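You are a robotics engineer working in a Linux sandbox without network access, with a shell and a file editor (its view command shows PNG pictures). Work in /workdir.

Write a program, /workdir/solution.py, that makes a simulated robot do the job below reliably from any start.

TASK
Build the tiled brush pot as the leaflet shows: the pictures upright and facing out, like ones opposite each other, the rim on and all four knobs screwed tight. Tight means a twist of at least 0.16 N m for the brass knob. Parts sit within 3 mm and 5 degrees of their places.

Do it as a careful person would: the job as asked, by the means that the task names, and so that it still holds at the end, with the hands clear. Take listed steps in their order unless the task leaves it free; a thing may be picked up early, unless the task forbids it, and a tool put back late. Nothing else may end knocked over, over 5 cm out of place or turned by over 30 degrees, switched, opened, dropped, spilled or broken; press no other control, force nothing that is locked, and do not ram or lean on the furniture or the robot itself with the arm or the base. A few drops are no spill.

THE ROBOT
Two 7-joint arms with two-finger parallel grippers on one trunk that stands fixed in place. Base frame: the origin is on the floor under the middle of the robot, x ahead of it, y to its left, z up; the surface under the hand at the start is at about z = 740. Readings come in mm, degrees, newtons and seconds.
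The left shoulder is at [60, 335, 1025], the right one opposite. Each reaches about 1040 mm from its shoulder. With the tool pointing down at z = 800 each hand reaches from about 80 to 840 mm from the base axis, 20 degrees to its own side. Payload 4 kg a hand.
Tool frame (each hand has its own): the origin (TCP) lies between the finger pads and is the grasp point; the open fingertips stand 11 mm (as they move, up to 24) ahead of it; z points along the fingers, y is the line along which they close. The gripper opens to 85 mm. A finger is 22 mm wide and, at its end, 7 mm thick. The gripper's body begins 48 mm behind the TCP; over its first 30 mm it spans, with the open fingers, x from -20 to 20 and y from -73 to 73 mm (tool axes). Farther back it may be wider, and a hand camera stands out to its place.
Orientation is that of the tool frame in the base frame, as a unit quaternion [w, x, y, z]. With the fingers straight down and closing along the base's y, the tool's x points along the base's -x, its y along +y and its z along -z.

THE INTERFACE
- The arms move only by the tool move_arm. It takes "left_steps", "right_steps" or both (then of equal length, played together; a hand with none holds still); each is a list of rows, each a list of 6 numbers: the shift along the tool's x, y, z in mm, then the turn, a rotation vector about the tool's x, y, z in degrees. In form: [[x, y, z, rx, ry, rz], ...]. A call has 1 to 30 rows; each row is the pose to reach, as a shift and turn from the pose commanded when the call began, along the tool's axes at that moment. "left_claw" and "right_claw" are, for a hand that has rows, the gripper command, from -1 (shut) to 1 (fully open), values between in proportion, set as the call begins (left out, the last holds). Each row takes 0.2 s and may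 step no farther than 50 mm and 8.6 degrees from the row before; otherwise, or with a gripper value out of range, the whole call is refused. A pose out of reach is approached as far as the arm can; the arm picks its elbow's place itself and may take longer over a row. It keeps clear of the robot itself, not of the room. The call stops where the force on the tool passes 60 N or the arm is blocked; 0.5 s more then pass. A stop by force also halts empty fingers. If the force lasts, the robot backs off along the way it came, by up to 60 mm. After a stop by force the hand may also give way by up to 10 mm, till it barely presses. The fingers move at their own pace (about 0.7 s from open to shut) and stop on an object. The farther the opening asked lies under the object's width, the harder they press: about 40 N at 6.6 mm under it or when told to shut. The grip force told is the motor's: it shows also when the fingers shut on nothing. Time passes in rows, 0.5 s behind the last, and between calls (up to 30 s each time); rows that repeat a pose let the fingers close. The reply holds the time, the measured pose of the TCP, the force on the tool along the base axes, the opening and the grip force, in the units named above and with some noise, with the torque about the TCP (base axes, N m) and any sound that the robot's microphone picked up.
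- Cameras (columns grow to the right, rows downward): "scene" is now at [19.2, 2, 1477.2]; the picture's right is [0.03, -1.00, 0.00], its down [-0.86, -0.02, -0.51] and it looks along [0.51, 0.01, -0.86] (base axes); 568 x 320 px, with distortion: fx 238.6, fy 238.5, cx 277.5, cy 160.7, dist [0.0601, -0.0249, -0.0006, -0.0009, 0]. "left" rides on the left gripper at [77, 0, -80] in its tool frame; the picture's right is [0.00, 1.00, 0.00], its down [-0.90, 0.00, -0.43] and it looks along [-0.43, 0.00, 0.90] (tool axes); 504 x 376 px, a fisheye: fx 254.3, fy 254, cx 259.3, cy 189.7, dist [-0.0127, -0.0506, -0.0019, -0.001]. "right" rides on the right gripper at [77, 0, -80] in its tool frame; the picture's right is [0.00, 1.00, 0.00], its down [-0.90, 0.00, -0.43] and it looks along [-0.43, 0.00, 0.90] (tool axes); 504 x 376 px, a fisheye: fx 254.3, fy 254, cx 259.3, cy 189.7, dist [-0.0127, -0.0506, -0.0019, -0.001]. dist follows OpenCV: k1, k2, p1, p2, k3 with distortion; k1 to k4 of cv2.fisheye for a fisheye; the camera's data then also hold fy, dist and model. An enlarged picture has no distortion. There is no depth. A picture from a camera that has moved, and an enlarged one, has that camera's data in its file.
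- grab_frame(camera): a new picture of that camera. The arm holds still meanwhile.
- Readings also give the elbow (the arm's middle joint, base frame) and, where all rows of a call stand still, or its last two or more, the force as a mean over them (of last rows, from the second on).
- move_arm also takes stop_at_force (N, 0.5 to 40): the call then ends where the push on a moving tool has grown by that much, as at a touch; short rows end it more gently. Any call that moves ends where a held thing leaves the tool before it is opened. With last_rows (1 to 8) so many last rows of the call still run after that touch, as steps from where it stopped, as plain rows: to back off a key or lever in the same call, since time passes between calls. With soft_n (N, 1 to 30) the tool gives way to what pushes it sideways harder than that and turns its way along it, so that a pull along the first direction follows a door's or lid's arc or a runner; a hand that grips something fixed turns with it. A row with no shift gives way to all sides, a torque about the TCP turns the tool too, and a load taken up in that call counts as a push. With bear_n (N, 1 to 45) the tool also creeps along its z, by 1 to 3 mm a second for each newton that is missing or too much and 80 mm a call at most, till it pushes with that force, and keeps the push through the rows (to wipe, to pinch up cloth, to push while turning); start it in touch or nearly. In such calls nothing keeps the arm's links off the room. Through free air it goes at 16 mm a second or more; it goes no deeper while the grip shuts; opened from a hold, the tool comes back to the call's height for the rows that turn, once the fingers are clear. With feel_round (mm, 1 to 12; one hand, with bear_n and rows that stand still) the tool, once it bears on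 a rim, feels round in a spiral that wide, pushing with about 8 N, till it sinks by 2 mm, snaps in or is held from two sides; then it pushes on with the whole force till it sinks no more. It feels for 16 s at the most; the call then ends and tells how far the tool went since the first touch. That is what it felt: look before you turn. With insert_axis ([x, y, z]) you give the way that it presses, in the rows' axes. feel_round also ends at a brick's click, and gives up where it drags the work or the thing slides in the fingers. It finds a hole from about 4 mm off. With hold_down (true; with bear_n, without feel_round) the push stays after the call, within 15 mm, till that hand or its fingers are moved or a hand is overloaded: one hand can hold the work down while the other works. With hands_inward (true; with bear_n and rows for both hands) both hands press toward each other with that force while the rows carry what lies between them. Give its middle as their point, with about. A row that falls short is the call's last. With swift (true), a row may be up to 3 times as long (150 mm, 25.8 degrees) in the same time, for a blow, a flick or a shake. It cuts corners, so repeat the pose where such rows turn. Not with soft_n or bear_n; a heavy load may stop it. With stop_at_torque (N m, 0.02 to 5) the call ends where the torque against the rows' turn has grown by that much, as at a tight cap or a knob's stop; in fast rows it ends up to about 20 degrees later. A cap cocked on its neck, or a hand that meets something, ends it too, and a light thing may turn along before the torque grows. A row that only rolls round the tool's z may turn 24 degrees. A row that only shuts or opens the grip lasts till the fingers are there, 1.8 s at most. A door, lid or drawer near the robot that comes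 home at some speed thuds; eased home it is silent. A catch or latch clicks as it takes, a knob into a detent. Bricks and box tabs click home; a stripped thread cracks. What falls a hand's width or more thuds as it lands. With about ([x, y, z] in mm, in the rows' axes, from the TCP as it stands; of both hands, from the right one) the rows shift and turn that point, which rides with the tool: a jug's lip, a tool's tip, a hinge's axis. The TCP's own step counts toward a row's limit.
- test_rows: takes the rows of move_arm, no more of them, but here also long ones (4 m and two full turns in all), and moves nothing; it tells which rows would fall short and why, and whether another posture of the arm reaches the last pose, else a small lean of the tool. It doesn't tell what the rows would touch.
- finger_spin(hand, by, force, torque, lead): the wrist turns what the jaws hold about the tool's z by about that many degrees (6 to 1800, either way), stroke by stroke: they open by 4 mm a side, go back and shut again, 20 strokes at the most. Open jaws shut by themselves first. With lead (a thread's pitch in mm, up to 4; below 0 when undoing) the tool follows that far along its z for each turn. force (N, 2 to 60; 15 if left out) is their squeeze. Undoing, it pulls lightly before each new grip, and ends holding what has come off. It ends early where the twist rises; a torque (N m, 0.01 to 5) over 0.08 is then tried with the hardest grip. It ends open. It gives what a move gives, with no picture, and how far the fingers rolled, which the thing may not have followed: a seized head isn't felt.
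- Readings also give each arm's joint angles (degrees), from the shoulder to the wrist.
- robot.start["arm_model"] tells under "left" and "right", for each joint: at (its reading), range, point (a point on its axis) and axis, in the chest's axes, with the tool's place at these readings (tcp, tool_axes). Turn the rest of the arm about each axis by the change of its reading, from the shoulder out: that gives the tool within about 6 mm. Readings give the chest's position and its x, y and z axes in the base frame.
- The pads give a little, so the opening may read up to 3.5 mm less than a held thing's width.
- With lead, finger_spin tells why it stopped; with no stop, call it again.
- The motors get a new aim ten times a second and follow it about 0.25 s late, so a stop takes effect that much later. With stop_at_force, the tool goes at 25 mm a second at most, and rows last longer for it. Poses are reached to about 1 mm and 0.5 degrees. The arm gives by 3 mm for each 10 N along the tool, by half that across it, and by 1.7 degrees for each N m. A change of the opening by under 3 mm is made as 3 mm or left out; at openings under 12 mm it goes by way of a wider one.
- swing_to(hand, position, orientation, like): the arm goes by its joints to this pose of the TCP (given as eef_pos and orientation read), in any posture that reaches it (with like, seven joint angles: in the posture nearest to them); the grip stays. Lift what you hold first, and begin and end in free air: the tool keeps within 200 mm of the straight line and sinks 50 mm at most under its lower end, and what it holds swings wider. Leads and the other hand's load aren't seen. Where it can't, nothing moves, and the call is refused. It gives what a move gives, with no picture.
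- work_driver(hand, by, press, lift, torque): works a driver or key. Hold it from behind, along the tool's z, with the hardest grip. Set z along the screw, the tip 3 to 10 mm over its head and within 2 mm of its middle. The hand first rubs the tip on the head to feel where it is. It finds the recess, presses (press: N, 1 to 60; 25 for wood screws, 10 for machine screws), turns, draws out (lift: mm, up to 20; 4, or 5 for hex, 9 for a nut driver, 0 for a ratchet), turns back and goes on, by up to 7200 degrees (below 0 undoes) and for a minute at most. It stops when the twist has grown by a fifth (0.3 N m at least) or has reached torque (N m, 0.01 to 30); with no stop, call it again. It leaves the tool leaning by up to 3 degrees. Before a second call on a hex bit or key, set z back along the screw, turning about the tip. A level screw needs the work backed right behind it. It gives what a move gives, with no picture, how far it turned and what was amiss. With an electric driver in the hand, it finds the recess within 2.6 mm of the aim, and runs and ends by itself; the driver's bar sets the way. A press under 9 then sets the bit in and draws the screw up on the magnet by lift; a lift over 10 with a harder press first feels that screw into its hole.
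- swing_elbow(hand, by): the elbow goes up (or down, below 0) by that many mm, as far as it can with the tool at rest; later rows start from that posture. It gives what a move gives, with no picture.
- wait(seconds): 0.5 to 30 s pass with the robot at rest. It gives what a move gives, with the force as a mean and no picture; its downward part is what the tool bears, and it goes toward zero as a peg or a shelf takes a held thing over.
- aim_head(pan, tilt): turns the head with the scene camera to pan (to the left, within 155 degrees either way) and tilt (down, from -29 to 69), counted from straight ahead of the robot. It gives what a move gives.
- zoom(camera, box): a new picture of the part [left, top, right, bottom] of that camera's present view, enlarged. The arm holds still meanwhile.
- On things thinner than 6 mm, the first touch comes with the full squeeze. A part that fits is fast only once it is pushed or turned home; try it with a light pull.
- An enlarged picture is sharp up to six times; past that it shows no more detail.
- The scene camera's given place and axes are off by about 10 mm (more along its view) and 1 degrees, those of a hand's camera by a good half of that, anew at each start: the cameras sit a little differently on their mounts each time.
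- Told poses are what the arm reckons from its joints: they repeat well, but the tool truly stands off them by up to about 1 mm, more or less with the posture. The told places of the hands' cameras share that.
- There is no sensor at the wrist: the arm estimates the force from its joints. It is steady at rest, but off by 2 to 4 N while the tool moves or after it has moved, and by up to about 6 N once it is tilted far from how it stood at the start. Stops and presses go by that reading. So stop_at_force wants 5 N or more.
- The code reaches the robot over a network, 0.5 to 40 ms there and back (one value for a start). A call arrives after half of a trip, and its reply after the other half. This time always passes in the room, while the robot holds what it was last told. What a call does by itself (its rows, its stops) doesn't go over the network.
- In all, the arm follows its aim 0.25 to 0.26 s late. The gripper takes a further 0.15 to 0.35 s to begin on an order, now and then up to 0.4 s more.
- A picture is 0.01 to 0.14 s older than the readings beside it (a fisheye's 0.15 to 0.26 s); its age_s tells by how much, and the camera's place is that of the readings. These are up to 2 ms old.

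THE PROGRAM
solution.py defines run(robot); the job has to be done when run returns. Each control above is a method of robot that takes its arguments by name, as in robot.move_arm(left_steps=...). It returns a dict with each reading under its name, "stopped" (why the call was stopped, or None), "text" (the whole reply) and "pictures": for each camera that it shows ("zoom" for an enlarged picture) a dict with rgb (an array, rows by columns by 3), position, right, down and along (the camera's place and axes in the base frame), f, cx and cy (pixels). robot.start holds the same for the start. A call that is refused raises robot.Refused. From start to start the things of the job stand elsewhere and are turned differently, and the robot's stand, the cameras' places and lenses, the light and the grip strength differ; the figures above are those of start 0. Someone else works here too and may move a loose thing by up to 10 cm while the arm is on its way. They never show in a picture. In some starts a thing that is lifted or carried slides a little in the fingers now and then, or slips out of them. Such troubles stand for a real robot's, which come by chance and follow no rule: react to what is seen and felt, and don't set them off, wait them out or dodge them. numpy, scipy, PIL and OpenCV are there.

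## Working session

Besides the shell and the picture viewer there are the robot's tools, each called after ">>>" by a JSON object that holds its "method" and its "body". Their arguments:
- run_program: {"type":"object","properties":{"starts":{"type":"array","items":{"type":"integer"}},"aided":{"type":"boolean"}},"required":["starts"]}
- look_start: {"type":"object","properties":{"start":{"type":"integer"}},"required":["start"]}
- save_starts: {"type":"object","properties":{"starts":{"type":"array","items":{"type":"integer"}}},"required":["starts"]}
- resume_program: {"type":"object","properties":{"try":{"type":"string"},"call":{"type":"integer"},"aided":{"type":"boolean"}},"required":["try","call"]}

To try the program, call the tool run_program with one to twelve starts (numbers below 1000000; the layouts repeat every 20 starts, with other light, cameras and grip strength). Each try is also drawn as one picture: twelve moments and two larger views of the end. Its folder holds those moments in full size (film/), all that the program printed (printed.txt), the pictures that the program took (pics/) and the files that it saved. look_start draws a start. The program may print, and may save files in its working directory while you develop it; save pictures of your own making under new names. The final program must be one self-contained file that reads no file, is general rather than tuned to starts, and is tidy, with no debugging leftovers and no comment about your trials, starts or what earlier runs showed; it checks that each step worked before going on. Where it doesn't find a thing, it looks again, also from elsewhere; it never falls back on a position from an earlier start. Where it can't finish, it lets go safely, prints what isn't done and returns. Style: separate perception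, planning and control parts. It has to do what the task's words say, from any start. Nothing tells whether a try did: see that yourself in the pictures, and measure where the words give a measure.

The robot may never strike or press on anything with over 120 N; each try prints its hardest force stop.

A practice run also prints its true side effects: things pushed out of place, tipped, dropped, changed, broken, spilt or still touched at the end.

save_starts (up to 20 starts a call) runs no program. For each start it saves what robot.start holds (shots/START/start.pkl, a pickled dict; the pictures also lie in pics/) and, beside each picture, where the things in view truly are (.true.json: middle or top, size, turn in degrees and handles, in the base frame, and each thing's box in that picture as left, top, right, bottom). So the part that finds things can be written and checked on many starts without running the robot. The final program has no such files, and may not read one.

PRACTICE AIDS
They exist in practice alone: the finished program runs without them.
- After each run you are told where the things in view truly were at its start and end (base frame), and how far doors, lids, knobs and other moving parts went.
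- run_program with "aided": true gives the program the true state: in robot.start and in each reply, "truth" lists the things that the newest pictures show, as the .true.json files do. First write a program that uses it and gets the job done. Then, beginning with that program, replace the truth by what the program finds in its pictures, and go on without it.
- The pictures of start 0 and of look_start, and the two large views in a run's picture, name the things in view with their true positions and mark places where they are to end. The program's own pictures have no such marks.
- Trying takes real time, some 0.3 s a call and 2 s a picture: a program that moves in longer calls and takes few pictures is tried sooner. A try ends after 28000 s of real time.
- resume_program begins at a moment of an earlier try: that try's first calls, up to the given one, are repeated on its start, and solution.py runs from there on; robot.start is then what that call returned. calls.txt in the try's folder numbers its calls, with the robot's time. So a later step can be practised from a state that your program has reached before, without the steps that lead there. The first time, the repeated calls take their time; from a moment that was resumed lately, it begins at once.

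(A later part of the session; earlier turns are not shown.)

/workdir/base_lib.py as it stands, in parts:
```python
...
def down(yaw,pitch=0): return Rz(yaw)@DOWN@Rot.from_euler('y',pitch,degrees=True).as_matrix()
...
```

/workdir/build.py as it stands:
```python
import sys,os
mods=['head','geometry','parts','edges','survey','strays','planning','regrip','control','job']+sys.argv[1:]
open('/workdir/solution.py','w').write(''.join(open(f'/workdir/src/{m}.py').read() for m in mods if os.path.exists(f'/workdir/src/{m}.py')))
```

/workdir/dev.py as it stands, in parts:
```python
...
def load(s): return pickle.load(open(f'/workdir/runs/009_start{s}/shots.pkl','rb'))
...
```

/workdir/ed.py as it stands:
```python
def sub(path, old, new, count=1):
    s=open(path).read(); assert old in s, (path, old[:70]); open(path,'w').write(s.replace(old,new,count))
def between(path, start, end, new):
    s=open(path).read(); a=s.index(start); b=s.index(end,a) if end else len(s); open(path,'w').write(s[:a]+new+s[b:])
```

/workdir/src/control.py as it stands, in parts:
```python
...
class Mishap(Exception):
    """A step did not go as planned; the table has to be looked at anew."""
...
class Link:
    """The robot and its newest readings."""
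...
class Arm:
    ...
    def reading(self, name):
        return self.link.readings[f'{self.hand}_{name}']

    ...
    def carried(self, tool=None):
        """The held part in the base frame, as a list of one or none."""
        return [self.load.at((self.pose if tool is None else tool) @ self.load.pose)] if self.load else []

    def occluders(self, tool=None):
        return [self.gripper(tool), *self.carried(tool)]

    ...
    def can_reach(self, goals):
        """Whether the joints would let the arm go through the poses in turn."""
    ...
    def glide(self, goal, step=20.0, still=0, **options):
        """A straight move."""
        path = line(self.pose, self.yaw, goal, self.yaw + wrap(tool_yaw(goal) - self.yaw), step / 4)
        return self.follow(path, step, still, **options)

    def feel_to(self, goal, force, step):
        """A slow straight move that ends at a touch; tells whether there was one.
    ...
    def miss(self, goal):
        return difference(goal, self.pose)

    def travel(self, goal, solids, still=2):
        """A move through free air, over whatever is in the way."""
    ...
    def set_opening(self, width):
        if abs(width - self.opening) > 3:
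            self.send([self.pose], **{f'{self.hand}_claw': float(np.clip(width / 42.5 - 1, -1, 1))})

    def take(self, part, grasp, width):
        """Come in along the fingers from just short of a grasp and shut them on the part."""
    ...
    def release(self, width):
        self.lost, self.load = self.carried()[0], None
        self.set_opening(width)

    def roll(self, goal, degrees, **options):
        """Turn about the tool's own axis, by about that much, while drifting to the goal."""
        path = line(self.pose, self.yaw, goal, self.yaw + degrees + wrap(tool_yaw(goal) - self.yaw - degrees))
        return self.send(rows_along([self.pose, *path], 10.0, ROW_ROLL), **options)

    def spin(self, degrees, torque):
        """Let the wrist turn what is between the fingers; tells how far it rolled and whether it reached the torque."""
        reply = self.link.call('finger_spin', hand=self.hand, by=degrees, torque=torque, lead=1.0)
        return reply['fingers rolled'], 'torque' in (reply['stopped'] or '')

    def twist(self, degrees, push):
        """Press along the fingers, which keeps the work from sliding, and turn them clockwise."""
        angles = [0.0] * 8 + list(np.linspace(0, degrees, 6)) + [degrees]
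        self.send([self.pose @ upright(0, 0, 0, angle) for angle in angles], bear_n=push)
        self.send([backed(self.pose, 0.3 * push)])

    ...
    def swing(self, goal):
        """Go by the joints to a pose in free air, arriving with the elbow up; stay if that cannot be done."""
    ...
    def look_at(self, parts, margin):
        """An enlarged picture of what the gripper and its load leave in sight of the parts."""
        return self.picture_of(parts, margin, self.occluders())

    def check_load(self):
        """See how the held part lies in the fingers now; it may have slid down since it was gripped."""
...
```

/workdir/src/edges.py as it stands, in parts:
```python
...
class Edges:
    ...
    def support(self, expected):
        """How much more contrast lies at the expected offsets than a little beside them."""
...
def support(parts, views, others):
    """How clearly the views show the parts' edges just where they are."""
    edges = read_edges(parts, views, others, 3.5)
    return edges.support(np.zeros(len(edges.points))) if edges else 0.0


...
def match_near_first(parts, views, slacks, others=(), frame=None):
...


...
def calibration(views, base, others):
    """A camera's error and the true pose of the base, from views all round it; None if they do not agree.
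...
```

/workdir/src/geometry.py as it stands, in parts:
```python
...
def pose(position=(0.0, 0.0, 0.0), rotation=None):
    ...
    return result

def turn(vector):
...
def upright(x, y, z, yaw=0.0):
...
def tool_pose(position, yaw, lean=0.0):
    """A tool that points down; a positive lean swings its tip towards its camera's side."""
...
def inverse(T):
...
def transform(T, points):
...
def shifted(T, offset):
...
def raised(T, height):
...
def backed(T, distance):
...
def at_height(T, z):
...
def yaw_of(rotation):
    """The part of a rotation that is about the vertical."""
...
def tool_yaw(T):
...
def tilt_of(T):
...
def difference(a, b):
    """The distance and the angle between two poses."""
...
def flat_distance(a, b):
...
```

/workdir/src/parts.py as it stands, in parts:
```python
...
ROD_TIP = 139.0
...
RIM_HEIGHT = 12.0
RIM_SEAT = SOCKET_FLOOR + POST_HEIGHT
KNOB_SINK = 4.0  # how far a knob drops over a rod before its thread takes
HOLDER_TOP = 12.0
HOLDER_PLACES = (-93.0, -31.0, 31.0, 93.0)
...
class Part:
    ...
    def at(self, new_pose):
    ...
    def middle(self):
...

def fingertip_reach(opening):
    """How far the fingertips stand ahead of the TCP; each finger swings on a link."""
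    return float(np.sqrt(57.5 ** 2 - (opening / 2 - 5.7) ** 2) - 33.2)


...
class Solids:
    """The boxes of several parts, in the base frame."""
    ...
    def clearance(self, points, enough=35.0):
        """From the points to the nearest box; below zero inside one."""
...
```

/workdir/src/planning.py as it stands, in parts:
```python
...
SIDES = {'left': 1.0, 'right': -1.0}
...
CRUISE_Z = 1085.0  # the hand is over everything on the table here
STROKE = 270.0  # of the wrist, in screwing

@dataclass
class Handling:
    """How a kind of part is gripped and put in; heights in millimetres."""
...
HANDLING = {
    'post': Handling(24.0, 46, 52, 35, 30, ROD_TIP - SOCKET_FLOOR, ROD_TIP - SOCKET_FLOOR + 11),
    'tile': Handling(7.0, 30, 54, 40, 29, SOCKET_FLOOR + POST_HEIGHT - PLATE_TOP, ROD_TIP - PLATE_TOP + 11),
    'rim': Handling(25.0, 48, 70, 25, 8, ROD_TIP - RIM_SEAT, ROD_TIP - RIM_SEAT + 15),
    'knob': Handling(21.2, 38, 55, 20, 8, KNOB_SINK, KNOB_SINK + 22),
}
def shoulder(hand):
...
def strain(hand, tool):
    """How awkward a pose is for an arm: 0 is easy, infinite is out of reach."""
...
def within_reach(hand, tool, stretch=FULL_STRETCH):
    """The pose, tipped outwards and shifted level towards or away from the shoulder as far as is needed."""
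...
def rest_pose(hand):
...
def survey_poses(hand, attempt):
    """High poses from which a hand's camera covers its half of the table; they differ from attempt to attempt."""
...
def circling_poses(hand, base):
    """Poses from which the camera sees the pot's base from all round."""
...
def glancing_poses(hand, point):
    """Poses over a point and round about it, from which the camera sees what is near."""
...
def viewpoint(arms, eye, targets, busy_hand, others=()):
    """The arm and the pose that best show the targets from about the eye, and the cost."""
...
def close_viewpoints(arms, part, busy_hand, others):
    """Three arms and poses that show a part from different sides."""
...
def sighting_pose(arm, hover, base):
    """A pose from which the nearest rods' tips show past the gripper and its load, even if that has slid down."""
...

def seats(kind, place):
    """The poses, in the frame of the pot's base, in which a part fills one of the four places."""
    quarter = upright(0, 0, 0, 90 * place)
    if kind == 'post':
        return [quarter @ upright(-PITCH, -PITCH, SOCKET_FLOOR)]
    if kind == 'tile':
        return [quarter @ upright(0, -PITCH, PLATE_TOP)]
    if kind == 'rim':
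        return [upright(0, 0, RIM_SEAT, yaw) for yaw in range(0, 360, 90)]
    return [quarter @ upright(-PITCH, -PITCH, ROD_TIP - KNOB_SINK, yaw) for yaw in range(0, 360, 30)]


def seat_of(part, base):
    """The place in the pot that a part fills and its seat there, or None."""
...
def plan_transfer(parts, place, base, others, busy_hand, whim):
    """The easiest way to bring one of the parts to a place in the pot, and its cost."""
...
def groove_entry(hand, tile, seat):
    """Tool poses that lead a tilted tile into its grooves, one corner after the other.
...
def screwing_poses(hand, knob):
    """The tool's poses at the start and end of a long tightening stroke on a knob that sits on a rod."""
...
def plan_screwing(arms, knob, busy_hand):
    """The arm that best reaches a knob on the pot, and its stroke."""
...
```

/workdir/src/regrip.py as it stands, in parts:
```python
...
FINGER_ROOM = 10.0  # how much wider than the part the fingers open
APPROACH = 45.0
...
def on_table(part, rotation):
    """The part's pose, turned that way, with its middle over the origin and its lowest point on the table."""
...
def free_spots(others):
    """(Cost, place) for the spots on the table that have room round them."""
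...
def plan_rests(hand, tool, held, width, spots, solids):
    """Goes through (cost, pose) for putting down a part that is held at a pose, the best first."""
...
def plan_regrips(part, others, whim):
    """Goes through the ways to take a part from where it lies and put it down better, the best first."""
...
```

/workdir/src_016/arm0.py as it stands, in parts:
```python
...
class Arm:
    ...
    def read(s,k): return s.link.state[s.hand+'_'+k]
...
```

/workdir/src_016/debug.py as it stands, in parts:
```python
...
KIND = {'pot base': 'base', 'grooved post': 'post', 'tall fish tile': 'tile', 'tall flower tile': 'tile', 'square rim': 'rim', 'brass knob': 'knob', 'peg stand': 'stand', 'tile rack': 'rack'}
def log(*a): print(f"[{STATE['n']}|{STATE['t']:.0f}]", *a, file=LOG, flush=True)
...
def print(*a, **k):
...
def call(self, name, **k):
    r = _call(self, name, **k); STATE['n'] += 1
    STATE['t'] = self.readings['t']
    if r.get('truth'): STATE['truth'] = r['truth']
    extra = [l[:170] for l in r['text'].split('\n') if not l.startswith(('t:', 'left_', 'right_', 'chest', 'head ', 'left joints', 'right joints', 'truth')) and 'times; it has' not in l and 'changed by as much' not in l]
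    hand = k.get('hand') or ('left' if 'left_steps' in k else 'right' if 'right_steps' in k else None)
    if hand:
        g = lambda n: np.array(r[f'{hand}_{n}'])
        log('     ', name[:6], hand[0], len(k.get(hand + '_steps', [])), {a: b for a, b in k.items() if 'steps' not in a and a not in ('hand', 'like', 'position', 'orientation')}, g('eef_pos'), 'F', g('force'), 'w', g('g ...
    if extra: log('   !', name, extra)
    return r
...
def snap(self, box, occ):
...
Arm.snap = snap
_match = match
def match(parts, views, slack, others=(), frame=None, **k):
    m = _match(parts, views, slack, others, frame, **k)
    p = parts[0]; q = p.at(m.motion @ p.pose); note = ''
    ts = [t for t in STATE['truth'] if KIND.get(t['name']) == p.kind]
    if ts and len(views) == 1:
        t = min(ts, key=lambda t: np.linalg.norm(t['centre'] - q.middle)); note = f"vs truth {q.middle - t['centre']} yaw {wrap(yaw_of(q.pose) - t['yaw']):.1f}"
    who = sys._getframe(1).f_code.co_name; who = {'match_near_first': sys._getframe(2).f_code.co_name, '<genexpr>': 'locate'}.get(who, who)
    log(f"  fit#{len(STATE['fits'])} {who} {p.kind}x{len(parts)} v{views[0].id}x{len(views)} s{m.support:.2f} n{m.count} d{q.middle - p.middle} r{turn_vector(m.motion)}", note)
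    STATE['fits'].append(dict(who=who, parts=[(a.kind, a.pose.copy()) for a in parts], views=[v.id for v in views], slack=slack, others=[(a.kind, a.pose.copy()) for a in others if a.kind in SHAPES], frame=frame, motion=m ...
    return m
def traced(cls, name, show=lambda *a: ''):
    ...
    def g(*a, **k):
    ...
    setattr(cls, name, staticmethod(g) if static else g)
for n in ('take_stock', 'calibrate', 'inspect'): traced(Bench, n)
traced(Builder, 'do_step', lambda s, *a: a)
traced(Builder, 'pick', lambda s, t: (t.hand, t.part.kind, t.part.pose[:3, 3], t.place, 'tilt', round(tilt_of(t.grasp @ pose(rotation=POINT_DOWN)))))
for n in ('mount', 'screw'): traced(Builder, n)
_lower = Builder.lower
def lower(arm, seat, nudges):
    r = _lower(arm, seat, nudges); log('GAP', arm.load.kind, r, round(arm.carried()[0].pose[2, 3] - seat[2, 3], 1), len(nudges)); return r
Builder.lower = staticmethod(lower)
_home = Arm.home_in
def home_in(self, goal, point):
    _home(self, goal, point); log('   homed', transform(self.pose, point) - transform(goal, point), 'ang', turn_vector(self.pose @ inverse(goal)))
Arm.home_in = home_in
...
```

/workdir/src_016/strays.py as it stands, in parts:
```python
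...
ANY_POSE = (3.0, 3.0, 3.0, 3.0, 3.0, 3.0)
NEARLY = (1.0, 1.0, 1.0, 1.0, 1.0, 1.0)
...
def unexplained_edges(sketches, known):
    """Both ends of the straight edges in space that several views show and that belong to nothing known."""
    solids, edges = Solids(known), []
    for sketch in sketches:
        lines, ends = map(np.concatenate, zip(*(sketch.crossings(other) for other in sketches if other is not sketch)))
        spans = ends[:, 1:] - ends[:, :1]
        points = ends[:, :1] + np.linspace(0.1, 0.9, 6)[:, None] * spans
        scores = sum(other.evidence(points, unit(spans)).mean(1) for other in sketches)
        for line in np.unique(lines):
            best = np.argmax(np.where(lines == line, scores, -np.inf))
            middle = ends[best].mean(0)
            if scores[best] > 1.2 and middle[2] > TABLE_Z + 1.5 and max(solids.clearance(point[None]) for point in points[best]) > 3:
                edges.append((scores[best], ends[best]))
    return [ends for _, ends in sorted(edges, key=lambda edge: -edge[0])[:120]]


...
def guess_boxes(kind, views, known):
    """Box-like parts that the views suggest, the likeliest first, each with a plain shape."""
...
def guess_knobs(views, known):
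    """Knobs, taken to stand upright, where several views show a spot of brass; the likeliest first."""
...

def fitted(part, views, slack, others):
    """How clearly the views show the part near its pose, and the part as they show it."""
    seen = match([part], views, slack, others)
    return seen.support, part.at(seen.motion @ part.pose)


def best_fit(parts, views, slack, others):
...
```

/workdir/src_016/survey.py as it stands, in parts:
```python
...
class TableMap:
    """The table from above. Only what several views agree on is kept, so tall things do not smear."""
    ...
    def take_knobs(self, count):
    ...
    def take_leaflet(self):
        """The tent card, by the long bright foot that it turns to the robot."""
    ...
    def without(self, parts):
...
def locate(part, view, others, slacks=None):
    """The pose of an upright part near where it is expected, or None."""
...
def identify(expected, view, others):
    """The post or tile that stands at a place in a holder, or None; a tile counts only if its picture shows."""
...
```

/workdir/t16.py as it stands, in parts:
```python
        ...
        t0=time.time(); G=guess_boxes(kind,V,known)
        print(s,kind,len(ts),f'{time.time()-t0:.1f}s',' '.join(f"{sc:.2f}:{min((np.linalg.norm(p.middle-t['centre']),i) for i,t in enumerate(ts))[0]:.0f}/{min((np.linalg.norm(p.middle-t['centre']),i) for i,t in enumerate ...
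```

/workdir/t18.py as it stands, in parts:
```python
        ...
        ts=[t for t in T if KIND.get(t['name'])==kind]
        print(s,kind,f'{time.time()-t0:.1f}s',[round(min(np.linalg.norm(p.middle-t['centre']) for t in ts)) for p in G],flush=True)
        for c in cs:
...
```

```bash
cd /workdir && cat > src/job.py <<'EOF'


# ======================================================================================
# The job, 1: keeping track of the table
# ======================================================================================

KIT = {'post': 4, 'tile': 4, 'rim': 1, 'knob': 4}
HOLDERS = {'stand': 'post', 'rack': 'tile'}
SURVEY_BOX = [110, 0, 410, 270]


class Bench:
    """The two arms and what they have seen of the table."""

    def __init__(self, robot):
        link = Link(robot)
        self.arms = {hand: Arm(link, hand) for hand in SIDES}
        self.calibrated = set()
        self.active = None
        self.surveys = 0
        self.base = None
        self.mounted = {}  # by kind and place; posed in the frame of the pot's base
        self.fixtures, self.loose = [], []
        self.leads = []  # parts as they were last seen, before they went missing

    @property
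    def pot(self):
        if self.base is None:
            return []
        return [self.base, *(part.at(self.base.pose @ part.pose) for part in self.mounted.values())]

    def surroundings(self, without=None):
        return [part for part in self.fixtures + self.loose if part is not without]

    def things(self, without=None):
        return self.surroundings(without) + self.pot

    def missing(self, kind):
        """How many parts of a kind are neither in the pot, nor in a hand, nor seen on the table."""
        known = [*self.mounted.values(), *self.loose, *(arm.load for arm in self.arms.values() if arm.load)]
        return KIT[kind] - sum(part.kind == kind for part in known)

    def free_places(self, kind):
        return [place for place in range(KIT[kind]) if (kind, place) not in self.mounted]

    def go(self, arm, goal, still=2):
        """Move one arm through free air, with the other one out of the way."""
        for other in self.arms.values():
            if not other.load and (other is not arm or other.is_contorted):
                self.park(other)
        self.active = arm.hand
        arm.travel(goal, Solids(self.things()), still)

    def park(self, arm):
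        goal = rest_pose(arm.hand)
        if arm.is_contorted:
            arm.glide(within_reach(arm.hand, at_height(arm.pose, CRUISE_Z)))
            arm.swing(goal)
        if arm.miss(goal)[0] > 10:
            arm.travel(goal, Solids(self.things()), still=0)
            if arm.is_askew:
                arm.swing(goal)

    def survey(self, arm, tools):
        views = []
        for tool in tools:
            self.go(arm, tool)
            views.append(arm.snap(SURVEY_BOX, arm.occluders()))
        return views

    def take_stock(self):
        """Look over the whole table, see what is still where it was, and search for the rest."""
        attempt, self.surveys = self.surveys, self.surveys + 1
        views = {hand: self.survey(self.arms[hand], survey_poses(hand, attempt))
                 for hand in sorted(SIDES, key=lambda hand: hand != self.active)}
        every_view = sum(views.values(), [])
        self.find_pot(every_view)
        self.find_fixtures(every_view)
        for hand in reversed(views):
            if hand not in self.calibrated:
                self.calibrate(self.arms[hand], views[hand])
        for holder in self.fixtures:
            if holder.kind in HOLDERS:
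                holder.pose = fitted(holder, every_view, ON_TABLE, self.things(without=holder))[1].pose
        for part in list(self.loose):
            if fitted(part, every_view, NEARLY, self.things(without=part))[0] < 0.2:
                self.lose_track_of(part)
        if attempt == 0:
            for kind in ('rim', 'knob'):
                self.loose += self.lying_flat(kind, every_view)
        for holder in self.fixtures:
            if holder.kind in HOLDERS:
                self.inspect(holder, HOLDERS[holder.kind])
        for kind in KIT:
            self.search(kind, every_view)

    def find_pot(self, views):
        if self.mounted and self.follow_pot(views):
            return
        base = TableMap(views).take('base')
        if base is None:
            raise Mishap('the base of the pot is not to be seen')
        quarters = round((yaw_of(self.base.pose) - yaw_of(base.pose)) / 90) if self.base else 0
        self.base = base.at(base.pose @ upright(0, 0, 0, 90 * quarters))
        if len(self.calibrated) == len(self.arms):
            self.follow_pot(views)

    def follow_pot(self, views):
        """Bring the pot's place up to date; tells whether the views show it near where it was."""
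        whole = match_near_first(self.pot, views, (UNMOVED, ON_TABLE), self.surroundings())
        base, *mounted = (part.at(whole.motion @ part.pose) for part in self.pot)
        alone = match([base], views, UNMOVED, self.surroundings() + mounted)
        if not whole.found and (whole.support < 0.12 or alone.support < 0.28):
            return False
        self.base.pose = alone.motion @ base.pose if alone.found else base.pose
        return True

    def find_fixtures(self, views):
        """The holders and the leaflet; one that the table's map does not show is taken to be where it was."""
        table = TableMap(views).without([self.base])
        found = {part.kind: part for part in self.fixtures}
        for kind in HOLDERS:
            known = found.get(kind)
            if known and match([known], views, UNMOVED, self.things(without=known)).found:
                table.without([known])
            else:
                found[kind] = table.take(kind) or known
        table.take('rim')
        found['leaflet'] = table.take_leaflet() or found.get('leaflet')
        self.fixtures = list(filter(None, found.values()))

    def calibrate(self, arm, earlier_views):
        """Learn how the hand's camera sits on its mount, by viewing the base from all round."""
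        views = []
        for tool in circling_poses(arm.hand, self.base):
            self.go(arm, tool)
            views.append(arm.look_at([self.base], 18))
        result = calibration(views, self.base, self.surroundings())
        if result is None:
            raise Mishap('the views of the base do not agree')
        arm.lens.error, self.base.pose = result
        self.calibrated.add(arm.hand)
        for view in earlier_views:
            view.camera = view.camera @ arm.lens.error

    def lying_flat(self, kind, views):
        """The rim or the knobs that the table's map shows besides the known things, as if they were upright."""
        table = TableMap(views, self.things()).without(self.things())
        rims = [table.take('rim')] if self.missing('rim') else []
        parts = {'rim': rims, 'knob': table.take_knobs(self.missing('knob'))}.get(kind, [])
        return [fitted(part, views, ON_TABLE, self.things())[1] for part in parts if part]

    def inspect(self, holder, kind):
        """Find out what stands in a holder, looking from its near end and, if need be, from its far end."""
        row = [Part(kind, holder.pose @ upright(0, y, HOLDER_TOP)) for y in HOLDER_PLACES]
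        for eye in sorted(transform(holder.pose, [(0, -150, 330), (0, 150, 330)]), key=lambda eye: eye[0]):
            unknown = [place for place in row if all(flat_distance(place.pose, part.pose) > 15 for part in self.loose)]
            if not unknown or not self.missing(kind):
                return
            arm, tool = viewpoint(self.arms.values(), eye, np.concatenate([place.corners for place in unknown]), self.active)[1]
            self.go(arm, tool)
            for place in unknown:
                if self.missing(kind):
                    others = [holder, *(other for other in row if other is not place)]
                    self.loose += filter(None, [identify(place, arm.look_at([place], 8), others)])

    def lose_track_of(self, part):
        self.loose = [other for other in self.loose if other is not part]
        self.leads = [part, *self.leads[:3]]

    def search(self, kind, views):
        """Find the missing parts of a kind: where they were last seen, in the pot, or wherever they have fallen."""
        leads = [part for part in self.leads if part.kind == kind]

        def round_last_place():
            arm = min(self.arms.values(), key=lambda arm: np.linalg.norm(leads[0].middle - shoulder(arm.hand)))
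            closer = self.survey(arm, glancing_poses(arm.hand, leads[0].middle))
            return guess_strays(kind, closer + views[::2], self.things()) + leads

        sources = [lambda: still_there(leads, views, self.things()),
                   lambda: guess_seated(kind, self.free_places(kind), self.base, views, self.things()),
                   lambda: guess_strays(kind, views, self.things())[:4] + self.lying_flat(kind, views),
                   lambda: round_last_place()[:5] if leads else []]
        for source in sources:
            for guess in source() if self.missing(kind) else ():
                if self.missing(kind) and not self.is_known(guess):
                    self.examine(guess)

    def is_known(self, part):
        return Solids(self.loose + self.pot[1:]).clearance(part.middle[None]) < 0

    def examine(self, guess):
        """Look closely from several sides and take note of the part that is there; tells whether there is one."""
        views = []
        for arm, tool in close_viewpoints(self.arms.values(), guess, self.active, self.things()):
            self.go(arm, tool)
            views.append(arm.look_at([guess], 15))
        part = recognise(guess, views, self.things())
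        if part is None or self.is_known(part):
            return False
        place, seat = seat_of(part, self.base) or (None, None)
        if place in self.free_places(part.kind) and (part.picture or part.kind != 'tile'):
            self.mounted[part.kind, place] = part.at(seat)
        else:
            self.loose.append(part)
        return True


# ======================================================================================
# The job, 2: building the pot
# ======================================================================================

TOUCH = 6.0
SEATED = {'post': 2.2, 'tile': 9.0, 'rim': 6.0, 'knob': 2.2}  # how near its seat a part has to come to rest
SUNK = {'post': 7.0, 'tile': 7.0, 'rim': 7.0, 'knob': 3.0}
NUDGES = [(0, 0, 0), (1.2, 0, 0), (-1.2, 0, 0), (0, 1.2, 1), (0, -1.2, -1)]  # along the tool's x and y, and in yaw
THREAD = 360 * (ROD_TIP - KNOB_SINK - RIM_SEAT - RIM_HEIGHT)  # degrees that take a knob down to the rim, at 1 mm pitch
FREE_TURNING = 6 * STROKE  # a knob surely runs freely this far
SNUG = 0.2  # N m
LAST_TWIST = 13.0  # degrees past snug; this leaves about twice the twist that is asked for
HOLD_DOWN = 12.0  # N
MOST_STEPS = 90
MOST_SETBACKS = 6


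@dataclass
class Screwing:
    """How far a knob has come on its rod."""
    turned: float = 0.0
    run_down: bool = False
    snug: bool = False
    tight: bool = False


class Builder:
    def __init__(self, robot):
        self.bench = Bench(robot)
        self.knobs = [Screwing() for _ in range(4)]
        self.setbacks = 0  # since the pot last grew
        self.random = np.random.default_rng(0)

    def whim(self):
        """A little chance in the costs of plans, so that one that has failed is not tried over and over."""
        return self.random.uniform(0, 2.0 * max(self.setbacks - 1, 0))

    def steps_left(self):
        """What the leaflet still asks for, in its order: each entry is a kind, a picture and the places open to it."""
        mounted, free = self.bench.mounted, self.bench.free_places
        fish_sides = {(place + (part.picture == 'flower')) % 2 for (_, place), part in mounted.items() if part.picture} or {0, 1}
        steps = [('post', None, free('post')),
                 ('tile', 'fish', [place for place in free('tile') if place % 2 in fish_sides]),
                 ('tile', 'flower', [place for place in free('tile') if place % 2 not in fish_sides or len(fish_sides) == 2]),
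                 ('rim', None, free('rim')),
                 ('twist', None, [place for place in range(4) if ('knob', place) in mounted and not self.knobs[place].tight]),
                 ('knob', None, free('knob'))]
        return [step for step in steps if step[2]]

    def build(self):
        """Work through the steps, looking anew after each mishap, till they are done or nothing helps."""
        in_doubt = True
        for _ in range(MOST_STEPS):
            if not self.steps_left() or self.setbacks > MOST_SETBACKS:
                return
            try:
                if in_doubt:
                    self.free_hands()
                    self.bench.take_stock()
                    in_doubt = False
                else:
                    self.do_step(*self.steps_left()[0])
            except Mishap as mishap:
                print(f'Looking again: {mishap}.')
                self.setbacks += 1
                in_doubt = True

    def free_hands(self):
        """Put down what is held, and take the fingers off whatever else they are on."""
        for arm in self.bench.arms.values():
            if arm.load:
                self.put_down(arm)
            elif arm.lost:
                self.bench.lose_track_of(arm.lost)
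            if arm.reading('grip_force') > 5:
                arm.set_opening(arm.opening + FINGER_ROOM)
            arm.lost = None

    def do_step(self, kind, picture, places):
        bench = self.bench
        if kind == 'twist':
            self.screw(places[0])
            return
        parts = [part for part in bench.loose if part.kind == kind and part.picture in (picture, None)]
        if not parts:
            raise Mishap(f'no {picture or kind} part is to be seen')
        ready = [part for part in parts if tilt_of(part.pose) < 5 and part.picture == picture]
        if any(self.set_right(part) for part in parts if part not in ready):
            return
        ready = [part for part in ready if flat_distance(part.pose, bench.base.pose) < 85] or ready
        plans = [plan_transfer(ready, place, bench.base, bench.things(), bench.active, self.whim) for place in places if ready]
        plans = [plan for plan in plans if plan[1]]
        if plans:
            transfer = max(plans, key=lambda plan: plan[0])[1]
            if self.pick(transfer):
                self.mount(bench.arms[transfer.hand], transfer.place, transfer.seat)
        elif not any(self.set_right(part) for part in ready):
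            raise Mishap(f'no {kind} can be brought to the pot')

    def pick(self, transfer):
        """Take a part; tells False if a close look shows it so different that the plan must be made anew."""
        bench, arm, part = self.bench, self.bench.arms[transfer.hand], transfer.part
        handling = HANDLING[part.kind]
        arm.set_opening(handling.opening)
        bench.go(arm, raised(part.pose @ transfer.grasp, handling.look_from))
        seen = locate(part, arm.look_at([part], 12), bench.things(without=part))
        if seen is None:
            bench.lose_track_of(part)
            raise Mishap(f'the {part.kind} is not where it was')
        turned, part.pose = abs(yaw_of(inverse(part.pose) @ seen)) > 20, seen
        goal = part.pose @ transfer.grasp
        if turned or np.isinf(strain(arm.hand, goal)):
            return False
        arm.glide(raised(goal, handling.look_from - 15))
        bench.lose_track_of(part)
        arm.take(part, transfer.grasp, handling.width)
        arm.glide(raised(arm.pose, handling.lift), step=12.0, still=2)
        arm.check_load()
        return True

    def sight(self, arm, seat):
        """Go near the seat and look at the pot and at the held part."""
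        bench, handling = self.bench, HANDLING[arm.load.kind]
        for _ in range(3):
            hover = raised(bench.base.pose @ seat @ inverse(arm.load.pose), handling.hover)
            bench.go(arm, sighting_pose(arm, hover, bench.base))
            if bench.follow_pot([arm.look_at(bench.pot, 10)]):
                arm.check_load()
                return
            bench.find_pot(bench.survey(arm, glancing_poses(arm.hand, arm.pose[:3, 3])))
        raise Mishap('the pot is not to be made out')

    def mount(self, arm, place, seat):
        """Put the held part in its seat, let go and see that it is there."""
        bench, part = self.bench, arm.load
        handling = HANDLING[part.kind]
        for nudges in (NUDGES[:1], NUDGES):
            self.sight(arm, seat)
            hover = raised(bench.base.pose @ seat @ inverse(arm.load.pose), handling.hover)
            arm.glide(hover)
            if self.lower(arm, bench.base.pose @ seat, nudges):
                break
            arm.glide(hover, step=12.0)
        else:
            raise Mishap(f'the {part.kind} does not go into its seat')
        arm.release(handling.opening)
        placed = part.at(bench.base.pose @ seat)
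        if part.kind == 'knob':
            self.knobs[place] = Screwing()
        else:
            arm.glide(raised(arm.pose, handling.look_from), still=2)
            clearness, seen = fitted(placed, [arm.look_at([placed], 10)], IN_HOLDER, bench.things())
            if clearness < 0.25 or seat_of(seen, bench.base) is None:
                self.find_again(placed)
                return
        bench.mounted[part.kind, place] = part.at(seat)
        arm.lost, self.setbacks = None, 0

    def find_again(self, part):
        if not self.bench.examine(part):
            raise Mishap(f'the {part.kind} is not where it was put')

    @staticmethod
    def lower(arm, seat, nudges):
        """Lower the held part into a seat, trying a little aside where it catches; tells whether it got home."""
        kind = arm.load.kind
        handling = HANDLING[kind]
        height = handling.entry + 3
        for x, y, yaw in nudges:
            aside = turn([0, 0, tool_yaw(arm.pose)]) @ (-x, y, 0)
            aim = shifted(seat, aside) @ upright(0, 0, 0, yaw * (kind != 'knob'))
            if not Builder.descend(arm, aim, height):
                arm.glide(raised(aim, handling.hover) @ inverse(arm.load.pose), step=12.0)
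                return False
            gap = arm.carried()[0].pose[2, 3] - seat[2, 3]
            if gap > SEATED[kind]:
                arm.check_load()
                gap = arm.carried()[0].pose[2, 3] - seat[2, 3]
            if gap < SEATED[kind]:
                return gap > -SUNK[kind]
            height = handling.entry + 3 if gap > handling.entry - 15 and kind == 'tile' else gap + 4
            arm.glide(raised(arm.pose, height - gap + 1), step=10.0)
        return False

    @staticmethod
    def descend(arm, seat, height):
        """Take the held part from a height over a seat down to its first touch; tells whether there was one."""
        goal, foot = seat @ inverse(arm.load.pose), arm.load.pose[:3, 3]
        if arm.load.kind == 'tile' and height > HANDLING['tile'].entry:
            over, dipped, pushed, level, entered = groove_entry(arm.hand, arm.load, seat)
            arm.home_in(over, foot)
            if arm.feel_to(dipped, TOUCH, 2.0):
                return True
            arm.glide(pushed, step=2.0)
            arm.glide(level, step=2.0)
            stages = [(entered, 2.0)]
        else:
            arm.home_in(raised(goal, height), foot)
            stages = [(raised(goal, height - 10), 2.0)] if height > 10 else []
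        if height > 21:
            stages.append((raised(goal, 10), 5.0))
        return any(arm.feel_to(tool, TOUCH, step) for tool, step in [*stages, (raised(goal, -8), 2.0)])

    def set_right(self, part):
        """Take a part from where it is and put it down so that it is easier to use; tells whether there is a way to."""
        bench = self.bench
        for arm in bench.arms.values():
            bench.park(arm)
        for plan in itertools.islice(plan_regrips(part, bench.things(without=part), self.whim), 20):
            arm, pick, put = bench.arms[plan.hand], part.pose @ plan.grasp, plan.rest @ plan.grasp
            ready = backed(pick, APPROACH)
            if arm.can_reach([at_height(ready, CRUISE_Z), ready, pick, raised(pick, 100), raised(put, 100), put]):
                break
        else:
            return False
        arm.set_opening(plan.width + FINGER_ROOM)
        bench.go(arm, ready)
        bench.lose_track_of(part)
        clearness, part = fitted(part, [arm.look_at([part], 12)], NEARLY, bench.things())
        if clearness < 0.2:
            raise Mishap(f'the {part.kind} is not where it was')
        arm.glide(backed(part.pose @ plan.grasp, APPROACH - 10))
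        arm.take(part, plan.grasp, plan.width)
        arm.glide(raised(arm.pose, 20), step=8.0, still=2)
        self.put_down(arm)
        return True

    def put_down(self, arm):
        """Stand or lay the held part on a free spot, and look how it has come to rest."""
        bench, opening = self.bench, arm.opening + FINGER_ROOM
        arm.check_load()
        rests = plan_rests(arm.hand, arm.pose, arm.load, round(arm.opening), free_spots(bench.things()), Solids(bench.things()))
        for _, rest in itertools.islice(rests, 20):
            put = rest @ inverse(arm.load.pose)
            if arm.can_reach([raised(arm.pose, 100), raised(put, 100), put]):
                break
        else:
            rest = rest_as_held(arm.hand, arm.carried()[0], free_spots(bench.things()))
        bench.go(arm, raised(rest @ inverse(arm.load.pose), 40))
        seen = arm.check_load()
        put = rest @ inverse(arm.load.pose)
        arm.glide(raised(put, 10 if seen else 40), step=10.0)
        arm.feel_to(raised(put, -10), TOUCH, 2.0)
        arm.glide(raised(arm.pose, 0.5))
        arm.release(opening)
        arm.glide(backed(arm.pose, APPROACH), step=10.0)
        bench.loose.append(arm.lost)
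        bench.go(arm, within_reach(arm.hand, tool_pose(at_height(arm.pose, 980)[:3, 3], tool_yaw(arm.pose))))
        part, arm.lost = arm.lost, None
        bench.lose_track_of(part)
        self.find_again(part)

    def screw(self, place):
        """Take a knob one stage further: down its rod, on till it is snug, or through its last twist."""
        arm, start, end, pot_has_turned = self.reach_knob(place)
        knob = self.knobs[place]
        if not knob.run_down:
            self.run_down(arm, knob, start, end)
        elif not knob.snug and not (pot_has_turned and knob.turned > THREAD):
            self.spin_down(arm, knob)
        else:
            arm.set_opening(0)
            if abs(arm.opening - HANDLING['knob'].width) > 2:
                raise Mishap('the fingers did not shut on the knob')
            arm.twist(LAST_TWIST, HOLD_DOWN)
            knob.tight, self.setbacks = True, 0
        arm.set_opening(HANDLING['knob'].opening)
        arm.glide(raised(arm.pose, HANDLING['knob'].look_from))

    def reach_knob(self, place):
        """Look at a knob on its rod and set the open fingers beside two of its flats.

        Gives the arm, the ends of its stroke, and whether the pot has turned since it was last seen.
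        """
        bench, handling = self.bench, HANDLING['knob']
        held = bench.mounted['knob', place]
        held.pose = at_height(held.pose, ROD_TIP - KNOB_SINK - min(self.knobs[place].turned, THREAD) / 360)
        arm, (start, _) = plan_screwing(bench.arms.values(), held.at(bench.base.pose @ held.pose), bench.active)
        arm.set_opening(handling.opening)
        bench.go(arm, raised(start, handling.look_from))
        before = bench.base.pose
        if not bench.follow_pot([arm.look_at(bench.pot, 10)]):
            raise Mishap('the pot is not where it was')
        knob = held.at(bench.base.pose @ held.pose)
        seen = locate(knob, arm.look_at([knob], 10), (), (ON_ROD,))
        if seen is None:
            del bench.mounted['knob', place]
            bench.lose_track_of(knob)
            raise Mishap('the knob is not on its rod')
        start, end = screwing_poses(arm.hand, knob.at(knob.pose @ upright(0, 0, 0, yaw_of(inverse(knob.pose) @ seen))))
        arm.glide(raised(start, 15))
        arm.home_in(start, np.zeros(3))
        return arm, start, end, difference(before, bench.base.pose)[1] > 4

    @staticmethod
    def run_down(arm, knob, start, end):
        """Long strokes of the wrist, for as long as the knob is sure to turn freely."""
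        before = knob.turned
        while not knob.run_down:
            arm.set_opening(0)
            goal, left, stalls = raised(end, (before - knob.turned - STROKE) / 360), STROKE, 0
            while left > 20 and stalls < 2:
                yaw = arm.yaw
                arm.roll(goal, -left, stop_at_torque=0.3)
                left -= yaw - arm.yaw
                knob.turned += yaw - arm.yaw
                stalls = stalls + 1 if yaw - arm.yaw < 15 else 0
            knob.run_down = stalls == 2 or knob.turned > FREE_TURNING - 60
            arm.set_opening(HANDLING['knob'].opening - 6)
            if not knob.run_down:
                arm.roll(raised(start, (before - knob.turned) / 360), STROKE - left)

    @staticmethod
    def spin_down(arm, knob):
        """Short strokes, shorter still towards the rim, till the twist has risen in several of them running."""
        if knob.turned > THREAD + 4 * 360:
            raise Mishap('the knob does not come tight')
        risen, far_enough = 0, max(THREAD + 30, knob.turned + 30)
        while risen or knob.turned < far_enough:
            rolled, reached = arm.spin(120 if knob.turned < THREAD - 270 and not risen else 15, SNUG)
            knob.turned += rolled if reached else max(rolled, 5)
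            risen = risen + 1 if reached else 0
            if risen == (2 if knob.turned > THREAD - 100 else 4):
                knob.snug = True
                return


def run(robot):
    builder = Builder(robot)
    builder.build()
    for finish in (builder.free_hands, *(functools.partial(builder.bench.park, arm) for arm in builder.bench.arms.values())):
        with contextlib.suppress(Mishap):
            finish()
    for kind, picture, places in builder.steps_left():
        print(f'Not done: {len(places)} x {picture or ""} {"tightening" if kind == "twist" else kind}.')
EOF
cat > /tmp/e3.py <<'EOF'
from ed import *
S='src/strays.py'
sub(S, '''def fitted(part, views, slack, others):''', '''def guess_strays(kind, views, known):
    return guess_knobs(views, known) if kind == 'knob' else guess_boxes(kind, views, known)


def still_there(parts, views, known):
    """Those of the parts that the views suggest to be about where they were."""
    fits = [fitted(part, views, ANY_POSE, known) for part in parts]
    return [part for clearness, part in fits if clearness > 0.2]


def guess_seated(kind, places, base, views, known):
    """Parts that the views suggest in the pot's free places; a post may have come down on its rod turned any way."""
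    yaws = (0, 30, 60) if kind == 'post' else (0,)
    fits = [best_fit([Part(kind, base.pose @ seats(kind, place)[0] @ upright(0, 0, 4 * bool(yaw), yaw)) for yaw in yaws],
                     views, ANY_POSE, known) for place in places]
    return [part for clearness, part in sorted(fits, key=lambda fit: -fit[0]) if clearness > 0.2]


def fitted(part, views, slack, others):''')
# seats belong to the description of the parts
s=open('src/planning.py').read(); a=s.index('def seats('); b=s.index('@dataclass\nclass Transfer'); blk=s[a:b]
open('src/planning.py','w').write(s[:a]+s[b:])
sub('src/parts.py', 'def fingertip_reach(', blk+'def fingertip_reach(')
open('src/regrip.py','a').write('''

def rest_as_held(hand, part, spots):
    """Where to lower a part just as it is held, if there is no better way to put it down."""
    spot = min(spots, key=lambda option: option[0] + np.linalg.norm(option[1] - shoulder(hand)) / 100)[1]
    return shifted(on_table(part, part.pose[:3, :3]), (*spot[:2], 0))
''')
D='src/debug.py'
sub(D, "g('grip_width'), 'j'", "g('grip_width'), 'g', g('grip_force').round(), 'j'")
sub(D, "'<genexpr>': 'locate'}.get(who, who)", "'<genexpr>': sys._getframe(3).f_code.co_name + '/' + sys._getframe(4).f_code.co_name, 'fitted': sys._getframe(2).f_code.co_name}.get(who, who)")
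sub(D, "for n in ('take_stock', 'calibrate', 'inspect'): traced(Bench, n)", """for n in ('take_stock', 'calibrate', 'inspect'): traced(Bench, n)
traced(Bench, 'search', lambda s, k, v: (k, s.missing(k)))
show = lambda p: f"{p.kind} {p.picture} {p.middle} tilt {tilt_of(p.pose):.0f}"
traced(Bench, 'examine', lambda s, p: show(p))
traced(Builder, 'set_right', lambda s, p: show(p))
traced(Builder, 'put_down')
_rec = recognise
def recognise(g, v, o):
    p = _rec(g, v, o); ts = [t for t in STATE['truth'] if KIND.get(t['name']) == g.kind]
    t = min(ts, key=lambda t: np.linalg.norm(t['centre'] - (p or g).middle)) if ts else None
    log('REC', show(p) if p else None, [x.id for x in v], '| truth', t and (t['name'], t['centre'], t['tilt'], t['yaw'])); return p""")
sub(D, "for n in ('mount', 'screw'): traced(Builder, n)", "traced(Builder, 'mount')\ntraced(Builder, 'screw', lambda s, p: (p, s.knobs[p]))")
EOF
PYTHONPATH=. python /tmp/e3.py && python build.py debug && python -c "
import runpy; g=runpy.run_path('solution.py'); print('ok')" && (python -m pyflakes solution.py 2>/dev/null || true)
```

```text
ok
```

```bash
cd /workdir && cat > /tmp/e4.py <<'EOF'
from ed import *
sub('src/strays.py', '''    return [ends for _, ends in sorted(edges, key=lambda edge: -edge[0])[:120]]
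''', '''    distinct = []
    for _, ends in sorted(edges, key=lambda edge: -edge[0]):
        if all(min(np.abs(ends - other).max(), np.abs(ends[::-1] - other).max()) > 5 for other in distinct):
            distinct.append(ends)
    return distinct[:150]
''')
sub('t16.py', """f"{sc:.2f}:{min""", """f"{min""")
sub('t16.py', "for sc,p in G", "for p in G")
EOF
PYTHONPATH=. python /tmp/e4.py; python t23.py; (python t16.py 6 7 8 > /tmp/a.txt & python t16.py 9 10 11 > /tmp/b.txt; wait); cat /tmp/a.txt /tmp/b.txt
```

```text
7 {'name': 'grooved post', 'centre': [565.0, 64.0, 792.0], 'size': [24.0, 24.0, 105.0], 'yaw': 169.0, 'tilt': 0, 'foot_top_z': [740.0, 845.0]}
150 [(88, [[554.0, 61.0, 778.0], [554.0, 63.0, 830.0]]), (91, [[577.0, 75.0, 810.0], [578.0, 75.0, 748.0]]), (103, [[553.0, 61.0, 808.0], [551.0, 61.0, 747.0]]), (108, [[554.0, 63.0, 844.0], [554.0, 61.0, 749.0]]), (118, [[576.0, 75.0, 823.0], [575.0, 76.0, 746.0]]), (122, [[558.0, 63.0, 846.0], [552.0, 61.0, 763.0]]), (127, [[554.0, 71.0, 752.0], [554.0, 71.0, 851.0]]), (128, [[574.0, 77.0, 739.0], [574.0, 75.0, 824.0]]), (148, [[557.0, 74.0, 743.0], [556.0, 73.0, 841.0]])]
support 0.5037485907609673 px [67, 64, 9, 31, 25, 32]
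7 {'name': 'grooved post', 'centre': [485.0, 114.0, 792.0], 'size': [24.0, 24.0, 105.0], 'yaw': -104.0, 'tilt': 0, 'foot_top_z': [740.0, 845.0]}
150 [(138, [[469.0, 108.0, 849.0], [471.0, 105.0, 742.0]])]
support 0.4075516279502115 px [58, 66, 15, 22, 40, 33]
9 {'name': 'grooved post', 'centre': [495.0, -63.0, 809.0], 'size': [24.0, 24.0, 105.0], 'yaw': -64.0, 'tilt': 0, 'foot_top_z': [757.0, 862.0]}
150 [(110, [[487.0, -69.0, 798.0], [487.0, -71.0, 748.0]]), (132, [[503.0, -77.0, 769.0], [503.0, -76.0, 841.0]])]
support 0.2972374514957514 px [31, 32, 76, 86, 7, 24]
7 post 3 6.2s 1/2 2/0 1/2 2/0 3/2 4/0 160/0 170/0 1/1 165/0 307/2
7 tile 4 8.3s 1/1 2/1 510/1 2/0 11/1 1/3 1/0 72/3 3/3 7/2 490/1 15/0 488/1 383/1
8 post 1 6.2s 2/0 2/0 2/0 134/0 145/0 141/0 135/0 140/0 146/0 144/0 136/0 229/0 78/0
8 tile 2 8.3s 102/0 102/0 1/1 2/1 118/0 3/1 99/0 121/0 150/0 108/0 376/1 82/0
9 post 2 6.5s 2/0 3/0 0/0 138/0 234/1 229/1 159/1 159/1 245/0 299/0 143/0 311/0 282/1 159/1
9 tile 2 8.2s 2/0 1/1 557/1 175/1 162/1 9/0 239/1 226/1 183/1 246/0 226/0
9 rim 1 7.2s 0/0 1/0 1/0 382/0 381/0 381/0 265/0 260/0 280/0
10 post 3 5.9s 3/0 2/2 2/0 3/2 3/0 3/1 261/2 259/2 2/1 93/1 322/0 6/1 330/0 109/1
10 tile 3 5.9s 2/0 2/2 2/2 436/0 2/2 158/2 2/1 2/1 407/0 413/0 207/2 207/2 107/2 11/1
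11 post 3 5.2s 2/0 1/0 2/2 5/0 6/2 2/1 2/1 193/2 2/1 18/2 148/1 84/1
11 tile 3 5.9s 477/0 1/2 3/2 4/0 2/0 14/2 451/0 18/0 439/0 165/0 151/0 156/0
```

>>> {"method": "run_program", "body": {"starts": [0], "aided": true}}

```text
start 0: the program ran to its end; ended at 46 s after 31 calls; force stops 0; side effects: none; picture: runs/022_start0/film.png
truly, at the start (base frame, mm): pot base middle [454.0, 30.0, 809.0], turned 167.0 degrees; grooved post middle [389.0, 162.0, 804.0], turned -84.0 degrees; tall fish tile middle [431.0, -215.0, 802.0], turned -90.0 degrees; grooved post middle [451.0, 168.0, 804.0], turned 6.0 degrees; tall flower tile middle [493.0, -215.0, 802.0], turned -90.0 degrees; grooved post middle [512.0, 175.0, 804.0], turned -84.0 degrees; tall fish tile middle [555.0, -215.0, 802.0], turned -90.0 degrees; grooved post middle [574.0, 181.0, 804.0], turned -174.0 degrees; tall flower tile middle [617.0, -215.0, 802.0], turned -90.0 degrees; square rim middle [511.0, 336.0, 746.0], turned -172.0 degrees; brass knob middle [580.0, 49.0, 749.0], turned -54.0 degrees; brass knob middle [334.0, -307.0, 749.0], turned -30.0 degrees; brass knob middle [493.0, -431.0, 749.0], turned -72.0 degrees; brass knob middle [482.0, -301.0, 749.0], turned 106.0 degrees; tile rack middle [524.0, -215.0, 759.0], turned -90.0 degrees; peg stand middle [482.0, 172.0, 757.0], turned -84.0 degrees
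truly, at the end (base frame, mm): pot base middle [454.0, 30.0, 809.0], turned 167.0 degrees; grooved post middle [389.0, 162.0, 804.0], turned -84.0 degrees; tall fish tile middle [431.0, -215.0, 802.0], turned -90.0 degrees; grooved post middle [451.0, 168.0, 804.0], turned 6.0 degrees; tall flower tile middle [493.0, -215.0, 802.0], turned -90.0 degrees; grooved post middle [512.0, 175.0, 804.0], turned -84.0 degrees; tall fish tile middle [555.0, -215.0, 802.0], turned -90.0 degrees; grooved post middle [574.0, 181.0, 804.0], turned -174.0 degrees; tall flower tile middle [617.0, -215.0, 802.0], turned -90.0 degrees; square rim middle [511.0, 336.0, 746.0], turned -172.0 degrees; brass knob middle [580.0, 49.0, 749.0], turned -54.0 degrees; brass knob middle [334.0, -307.0, 749.0], turned -30.0 degrees; brass knob middle [493.0, -431.0, 749.0], turned -72.0 degrees; brass knob middle [482.0, -301.0, 749.0], turned 106.0 degrees; peg stand middle [482.0, 172.0, 757.0], turned -84.0 degrees; tile rack middle [524.0, -215.0, 759.0], turned -90.0 degrees
"solution.py", line 1870, in take_stock
    self.calibrate(self.arms[hand], views[hand])
    ~~~~~~~~~~~~~~^^^^^^^^^^^^^^^^^^^^^^^^^^^^^^
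  File "solution.py", line 2384, in g
    log('>', name, show(*a)); r = f(*a, **k); log('<', name, r if isinstance(r, (bool, np.bool_)) else ''); return r
                                  ~^^^^^^^^^
  File "solution.py", line 1927, in calibrate
    result = calibration(views, self.base, self.surroundings())
  File "solution.py", line 690, in calibration
    seen = match([base], [corrected], ANY_WAY, others)
  File "solution.py", line 2378, in match
    log(f"  fit#{len(STATE['fits'])} {who} {p.kind}x{len(parts)} v{views[0].id}x{len(views)} s{m.support:.2f} n{m.count} d{q.middle - p.middle} r{turn_vector(m.motion)}", note)
                                                                   ^^^^^^^^^^^
AttributeError: 'View' object has no attribute 'id'

end t 46.0 calls 31 pictures 13 cpu 3
```

```bash
cd /workdir && python - <<'EOF'
from ed import *
sub('src/debug.py', "v{views[0].id}x", "v{vid(views[0])}x")
sub('src/debug.py', "views=[v.id for v in views]", "views=[vid(v) for v in views]")
sub('src/debug.py', "_match = match\n", "_match = match\ndef vid(v): return v.id if hasattr(v, 'id') else next(i for i, s in enumerate(STATE['views']) if s['ref'].image is v.image)\n")
sub('t16.py', """f"{min((np""", """f"{support([p],V,known):.2f}@{p.middle.round().astype(int)}:{min((np""")
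EOF
python build.py debug; (python t16.py 7 8 > /tmp/a.txt & python t16.py 9 11 > /tmp/b.txt; wait); cat /tmp/a.txt /tmp/b.txt
```

```text
7 post 3 6.4s 0.50@[565  63 792]:1/2 0.49@[461 242 762]:2/0 0.50@[565  63 792]:1/2 0.47@[460 242 762]:2/0 0.43@[565  63 795]:3/2 0.43@[460 242 761]:4/0 0.29@[562 366 764]:160/0 0.37@[575 367 748]:170/0 0.35@[485 114 792]:1/1 0.31@[574 362 764]:165/0 0.27@[ 661 -227  768]:307/2
7 tile 4 7.7s 0.59@[ 533 -101  757]:1/1 0.58@[ 533 -102  758]:2/1 0.53@[594 405 745]:510/1 0.50@[ 416 -206  762]:2/0 0.48@[527 -93 762]:11/1 0.48@[ 623 -214  819]:1/3 0.47@[ 415 -206  762]:1/0 0.42@[ 649 -226  754]:72/3 0.41@[ 621 -214  822]:3/3 0.38@[ 594 -227  795]:7/2 0.32@[588 386 752]:490/1 0.33@[ 429 -206  768]:15/0 0.31@[586 384 761]:488/1 0.22@[401 259 743]:383/1
8 post 1 5.9s 0.70@[531 -25 751]:2/0 0.70@[531 -26 752]:2/0 0.67@[531 -26 751]:2/0 0.60@[638  57 762]:134/0 0.52@[508 110 803]:145/0 0.51@[508 110 790]:141/0 0.55@[637  58 763]:135/0 0.38@[569 104 794]:140/0 0.48@[507 110 805]:146/0 0.43@[569 105 805]:144/0 0.42@[637  59 766]:136/0 0.32@[ 515 -252  767]:229/0 0.30@[586 -77 769]:78/0
8 tile 2 7.8s 0.57@[681 -70 806]:102/0 0.56@[680 -70 807]:102/0 0.53@[ 570 -137  773]:1/1 0.47@[ 570 -137  774]:2/1 0.28@[ 655 -249  800]:118/0 0.42@[ 572 -136  771]:3/1 0.28@[608 -47 756]:99/0 0.38@[ 660 -249  804]:121/0 0.33@[ 714 -246  756]:150/0 0.34@[692 -74 807]:108/0 0.22@[520 236 752]:376/1 0.36@[605 -64 757]:82/0
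9 post 2 6.4s 0.69@[726  30 753]:2/0 0.68@[725  30 754]:3/0 0.60@[727  31 752]:0/0 0.56@[702 156 806]:138/0 0.42@[478 163 749]:234/1 0.44@[493 158 749]:229/1 0.44@[528  92 803]:159/1 0.45@[528  92 791]:159/1 0.39@[547 197 750]:245/0 0.38@[517 244 754]:299/0 0.34@[700 156 818]:143/0 0.32@[503 247 754]:311/0 0.29@[449 210 752]:282/1 0.29@[528  92 822]:159/1
9 tile 2 7.6s 0.60@[ 355 -353  744]:2/0 0.48@[540 -20 792]:1/1 0.45@[665 523 751]:557/1 0.37@[706  32 778]:175/1 0.37@[696  22 790]:162/1 0.35@[ 355 -352  752]:9/0 0.34@[485 210 752]:239/1 0.34@[510 202 753]:226/1 0.33@[716  29 777]:183/1 0.31@[ 583 -278  805]:246/0 0.26@[ 553 -265  816]:226/0
9 rim 1 7.4s 0.59@[498 203 752]:0/0 0.58@[498 203 753]:1/0 0.60@[498 204 752]:1/0 0.41@[676 541 747]:382/0 0.41@[674 541 765]:381/0 0.41@[663 547 748]:381/0 0.31@[703  42 800]:265/0 0.31@[697  42 798]:260/0 0.29@[702  18 801]:280/0
11 post 3 6.7s 0.57@[419 -57 756]:2/0 0.55@[420 -56 755]:1/0 0.48@[560 144 762]:2/2 0.47@[418 -55 751]:5/0 0.45@[563 146 759]:6/2 0.41@[472  54 759]:2/1 0.41@[471  54 761]:2/1 0.26@[563 337 761]:193/2 0.37@[473  56 761]:2/1 0.32@[556 142 782]:18/2 0.29@[604 -10 767]:148/1 0.25@[517 -14 749]:84/1
11 tile 3 5.6s 0.53@[527 373 747]:477/0 0.56@[ 554 -187  752]:1/2 0.53@[ 554 -187  754]:3/2 0.49@[ 471 -102  746]:4/0 0.51@[ 471 -101  745]:2/0 0.35@[ 552 -185  766]:14/2 0.28@[518 348 760]:451/0 0.30@[471 -99 760]:18/0 0.23@[527 335 754]:439/0 0.26@[589  14 755]:165/0 0.24@[596 -17 761]:151/0 0.23@[464  51 776]:156/0
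```

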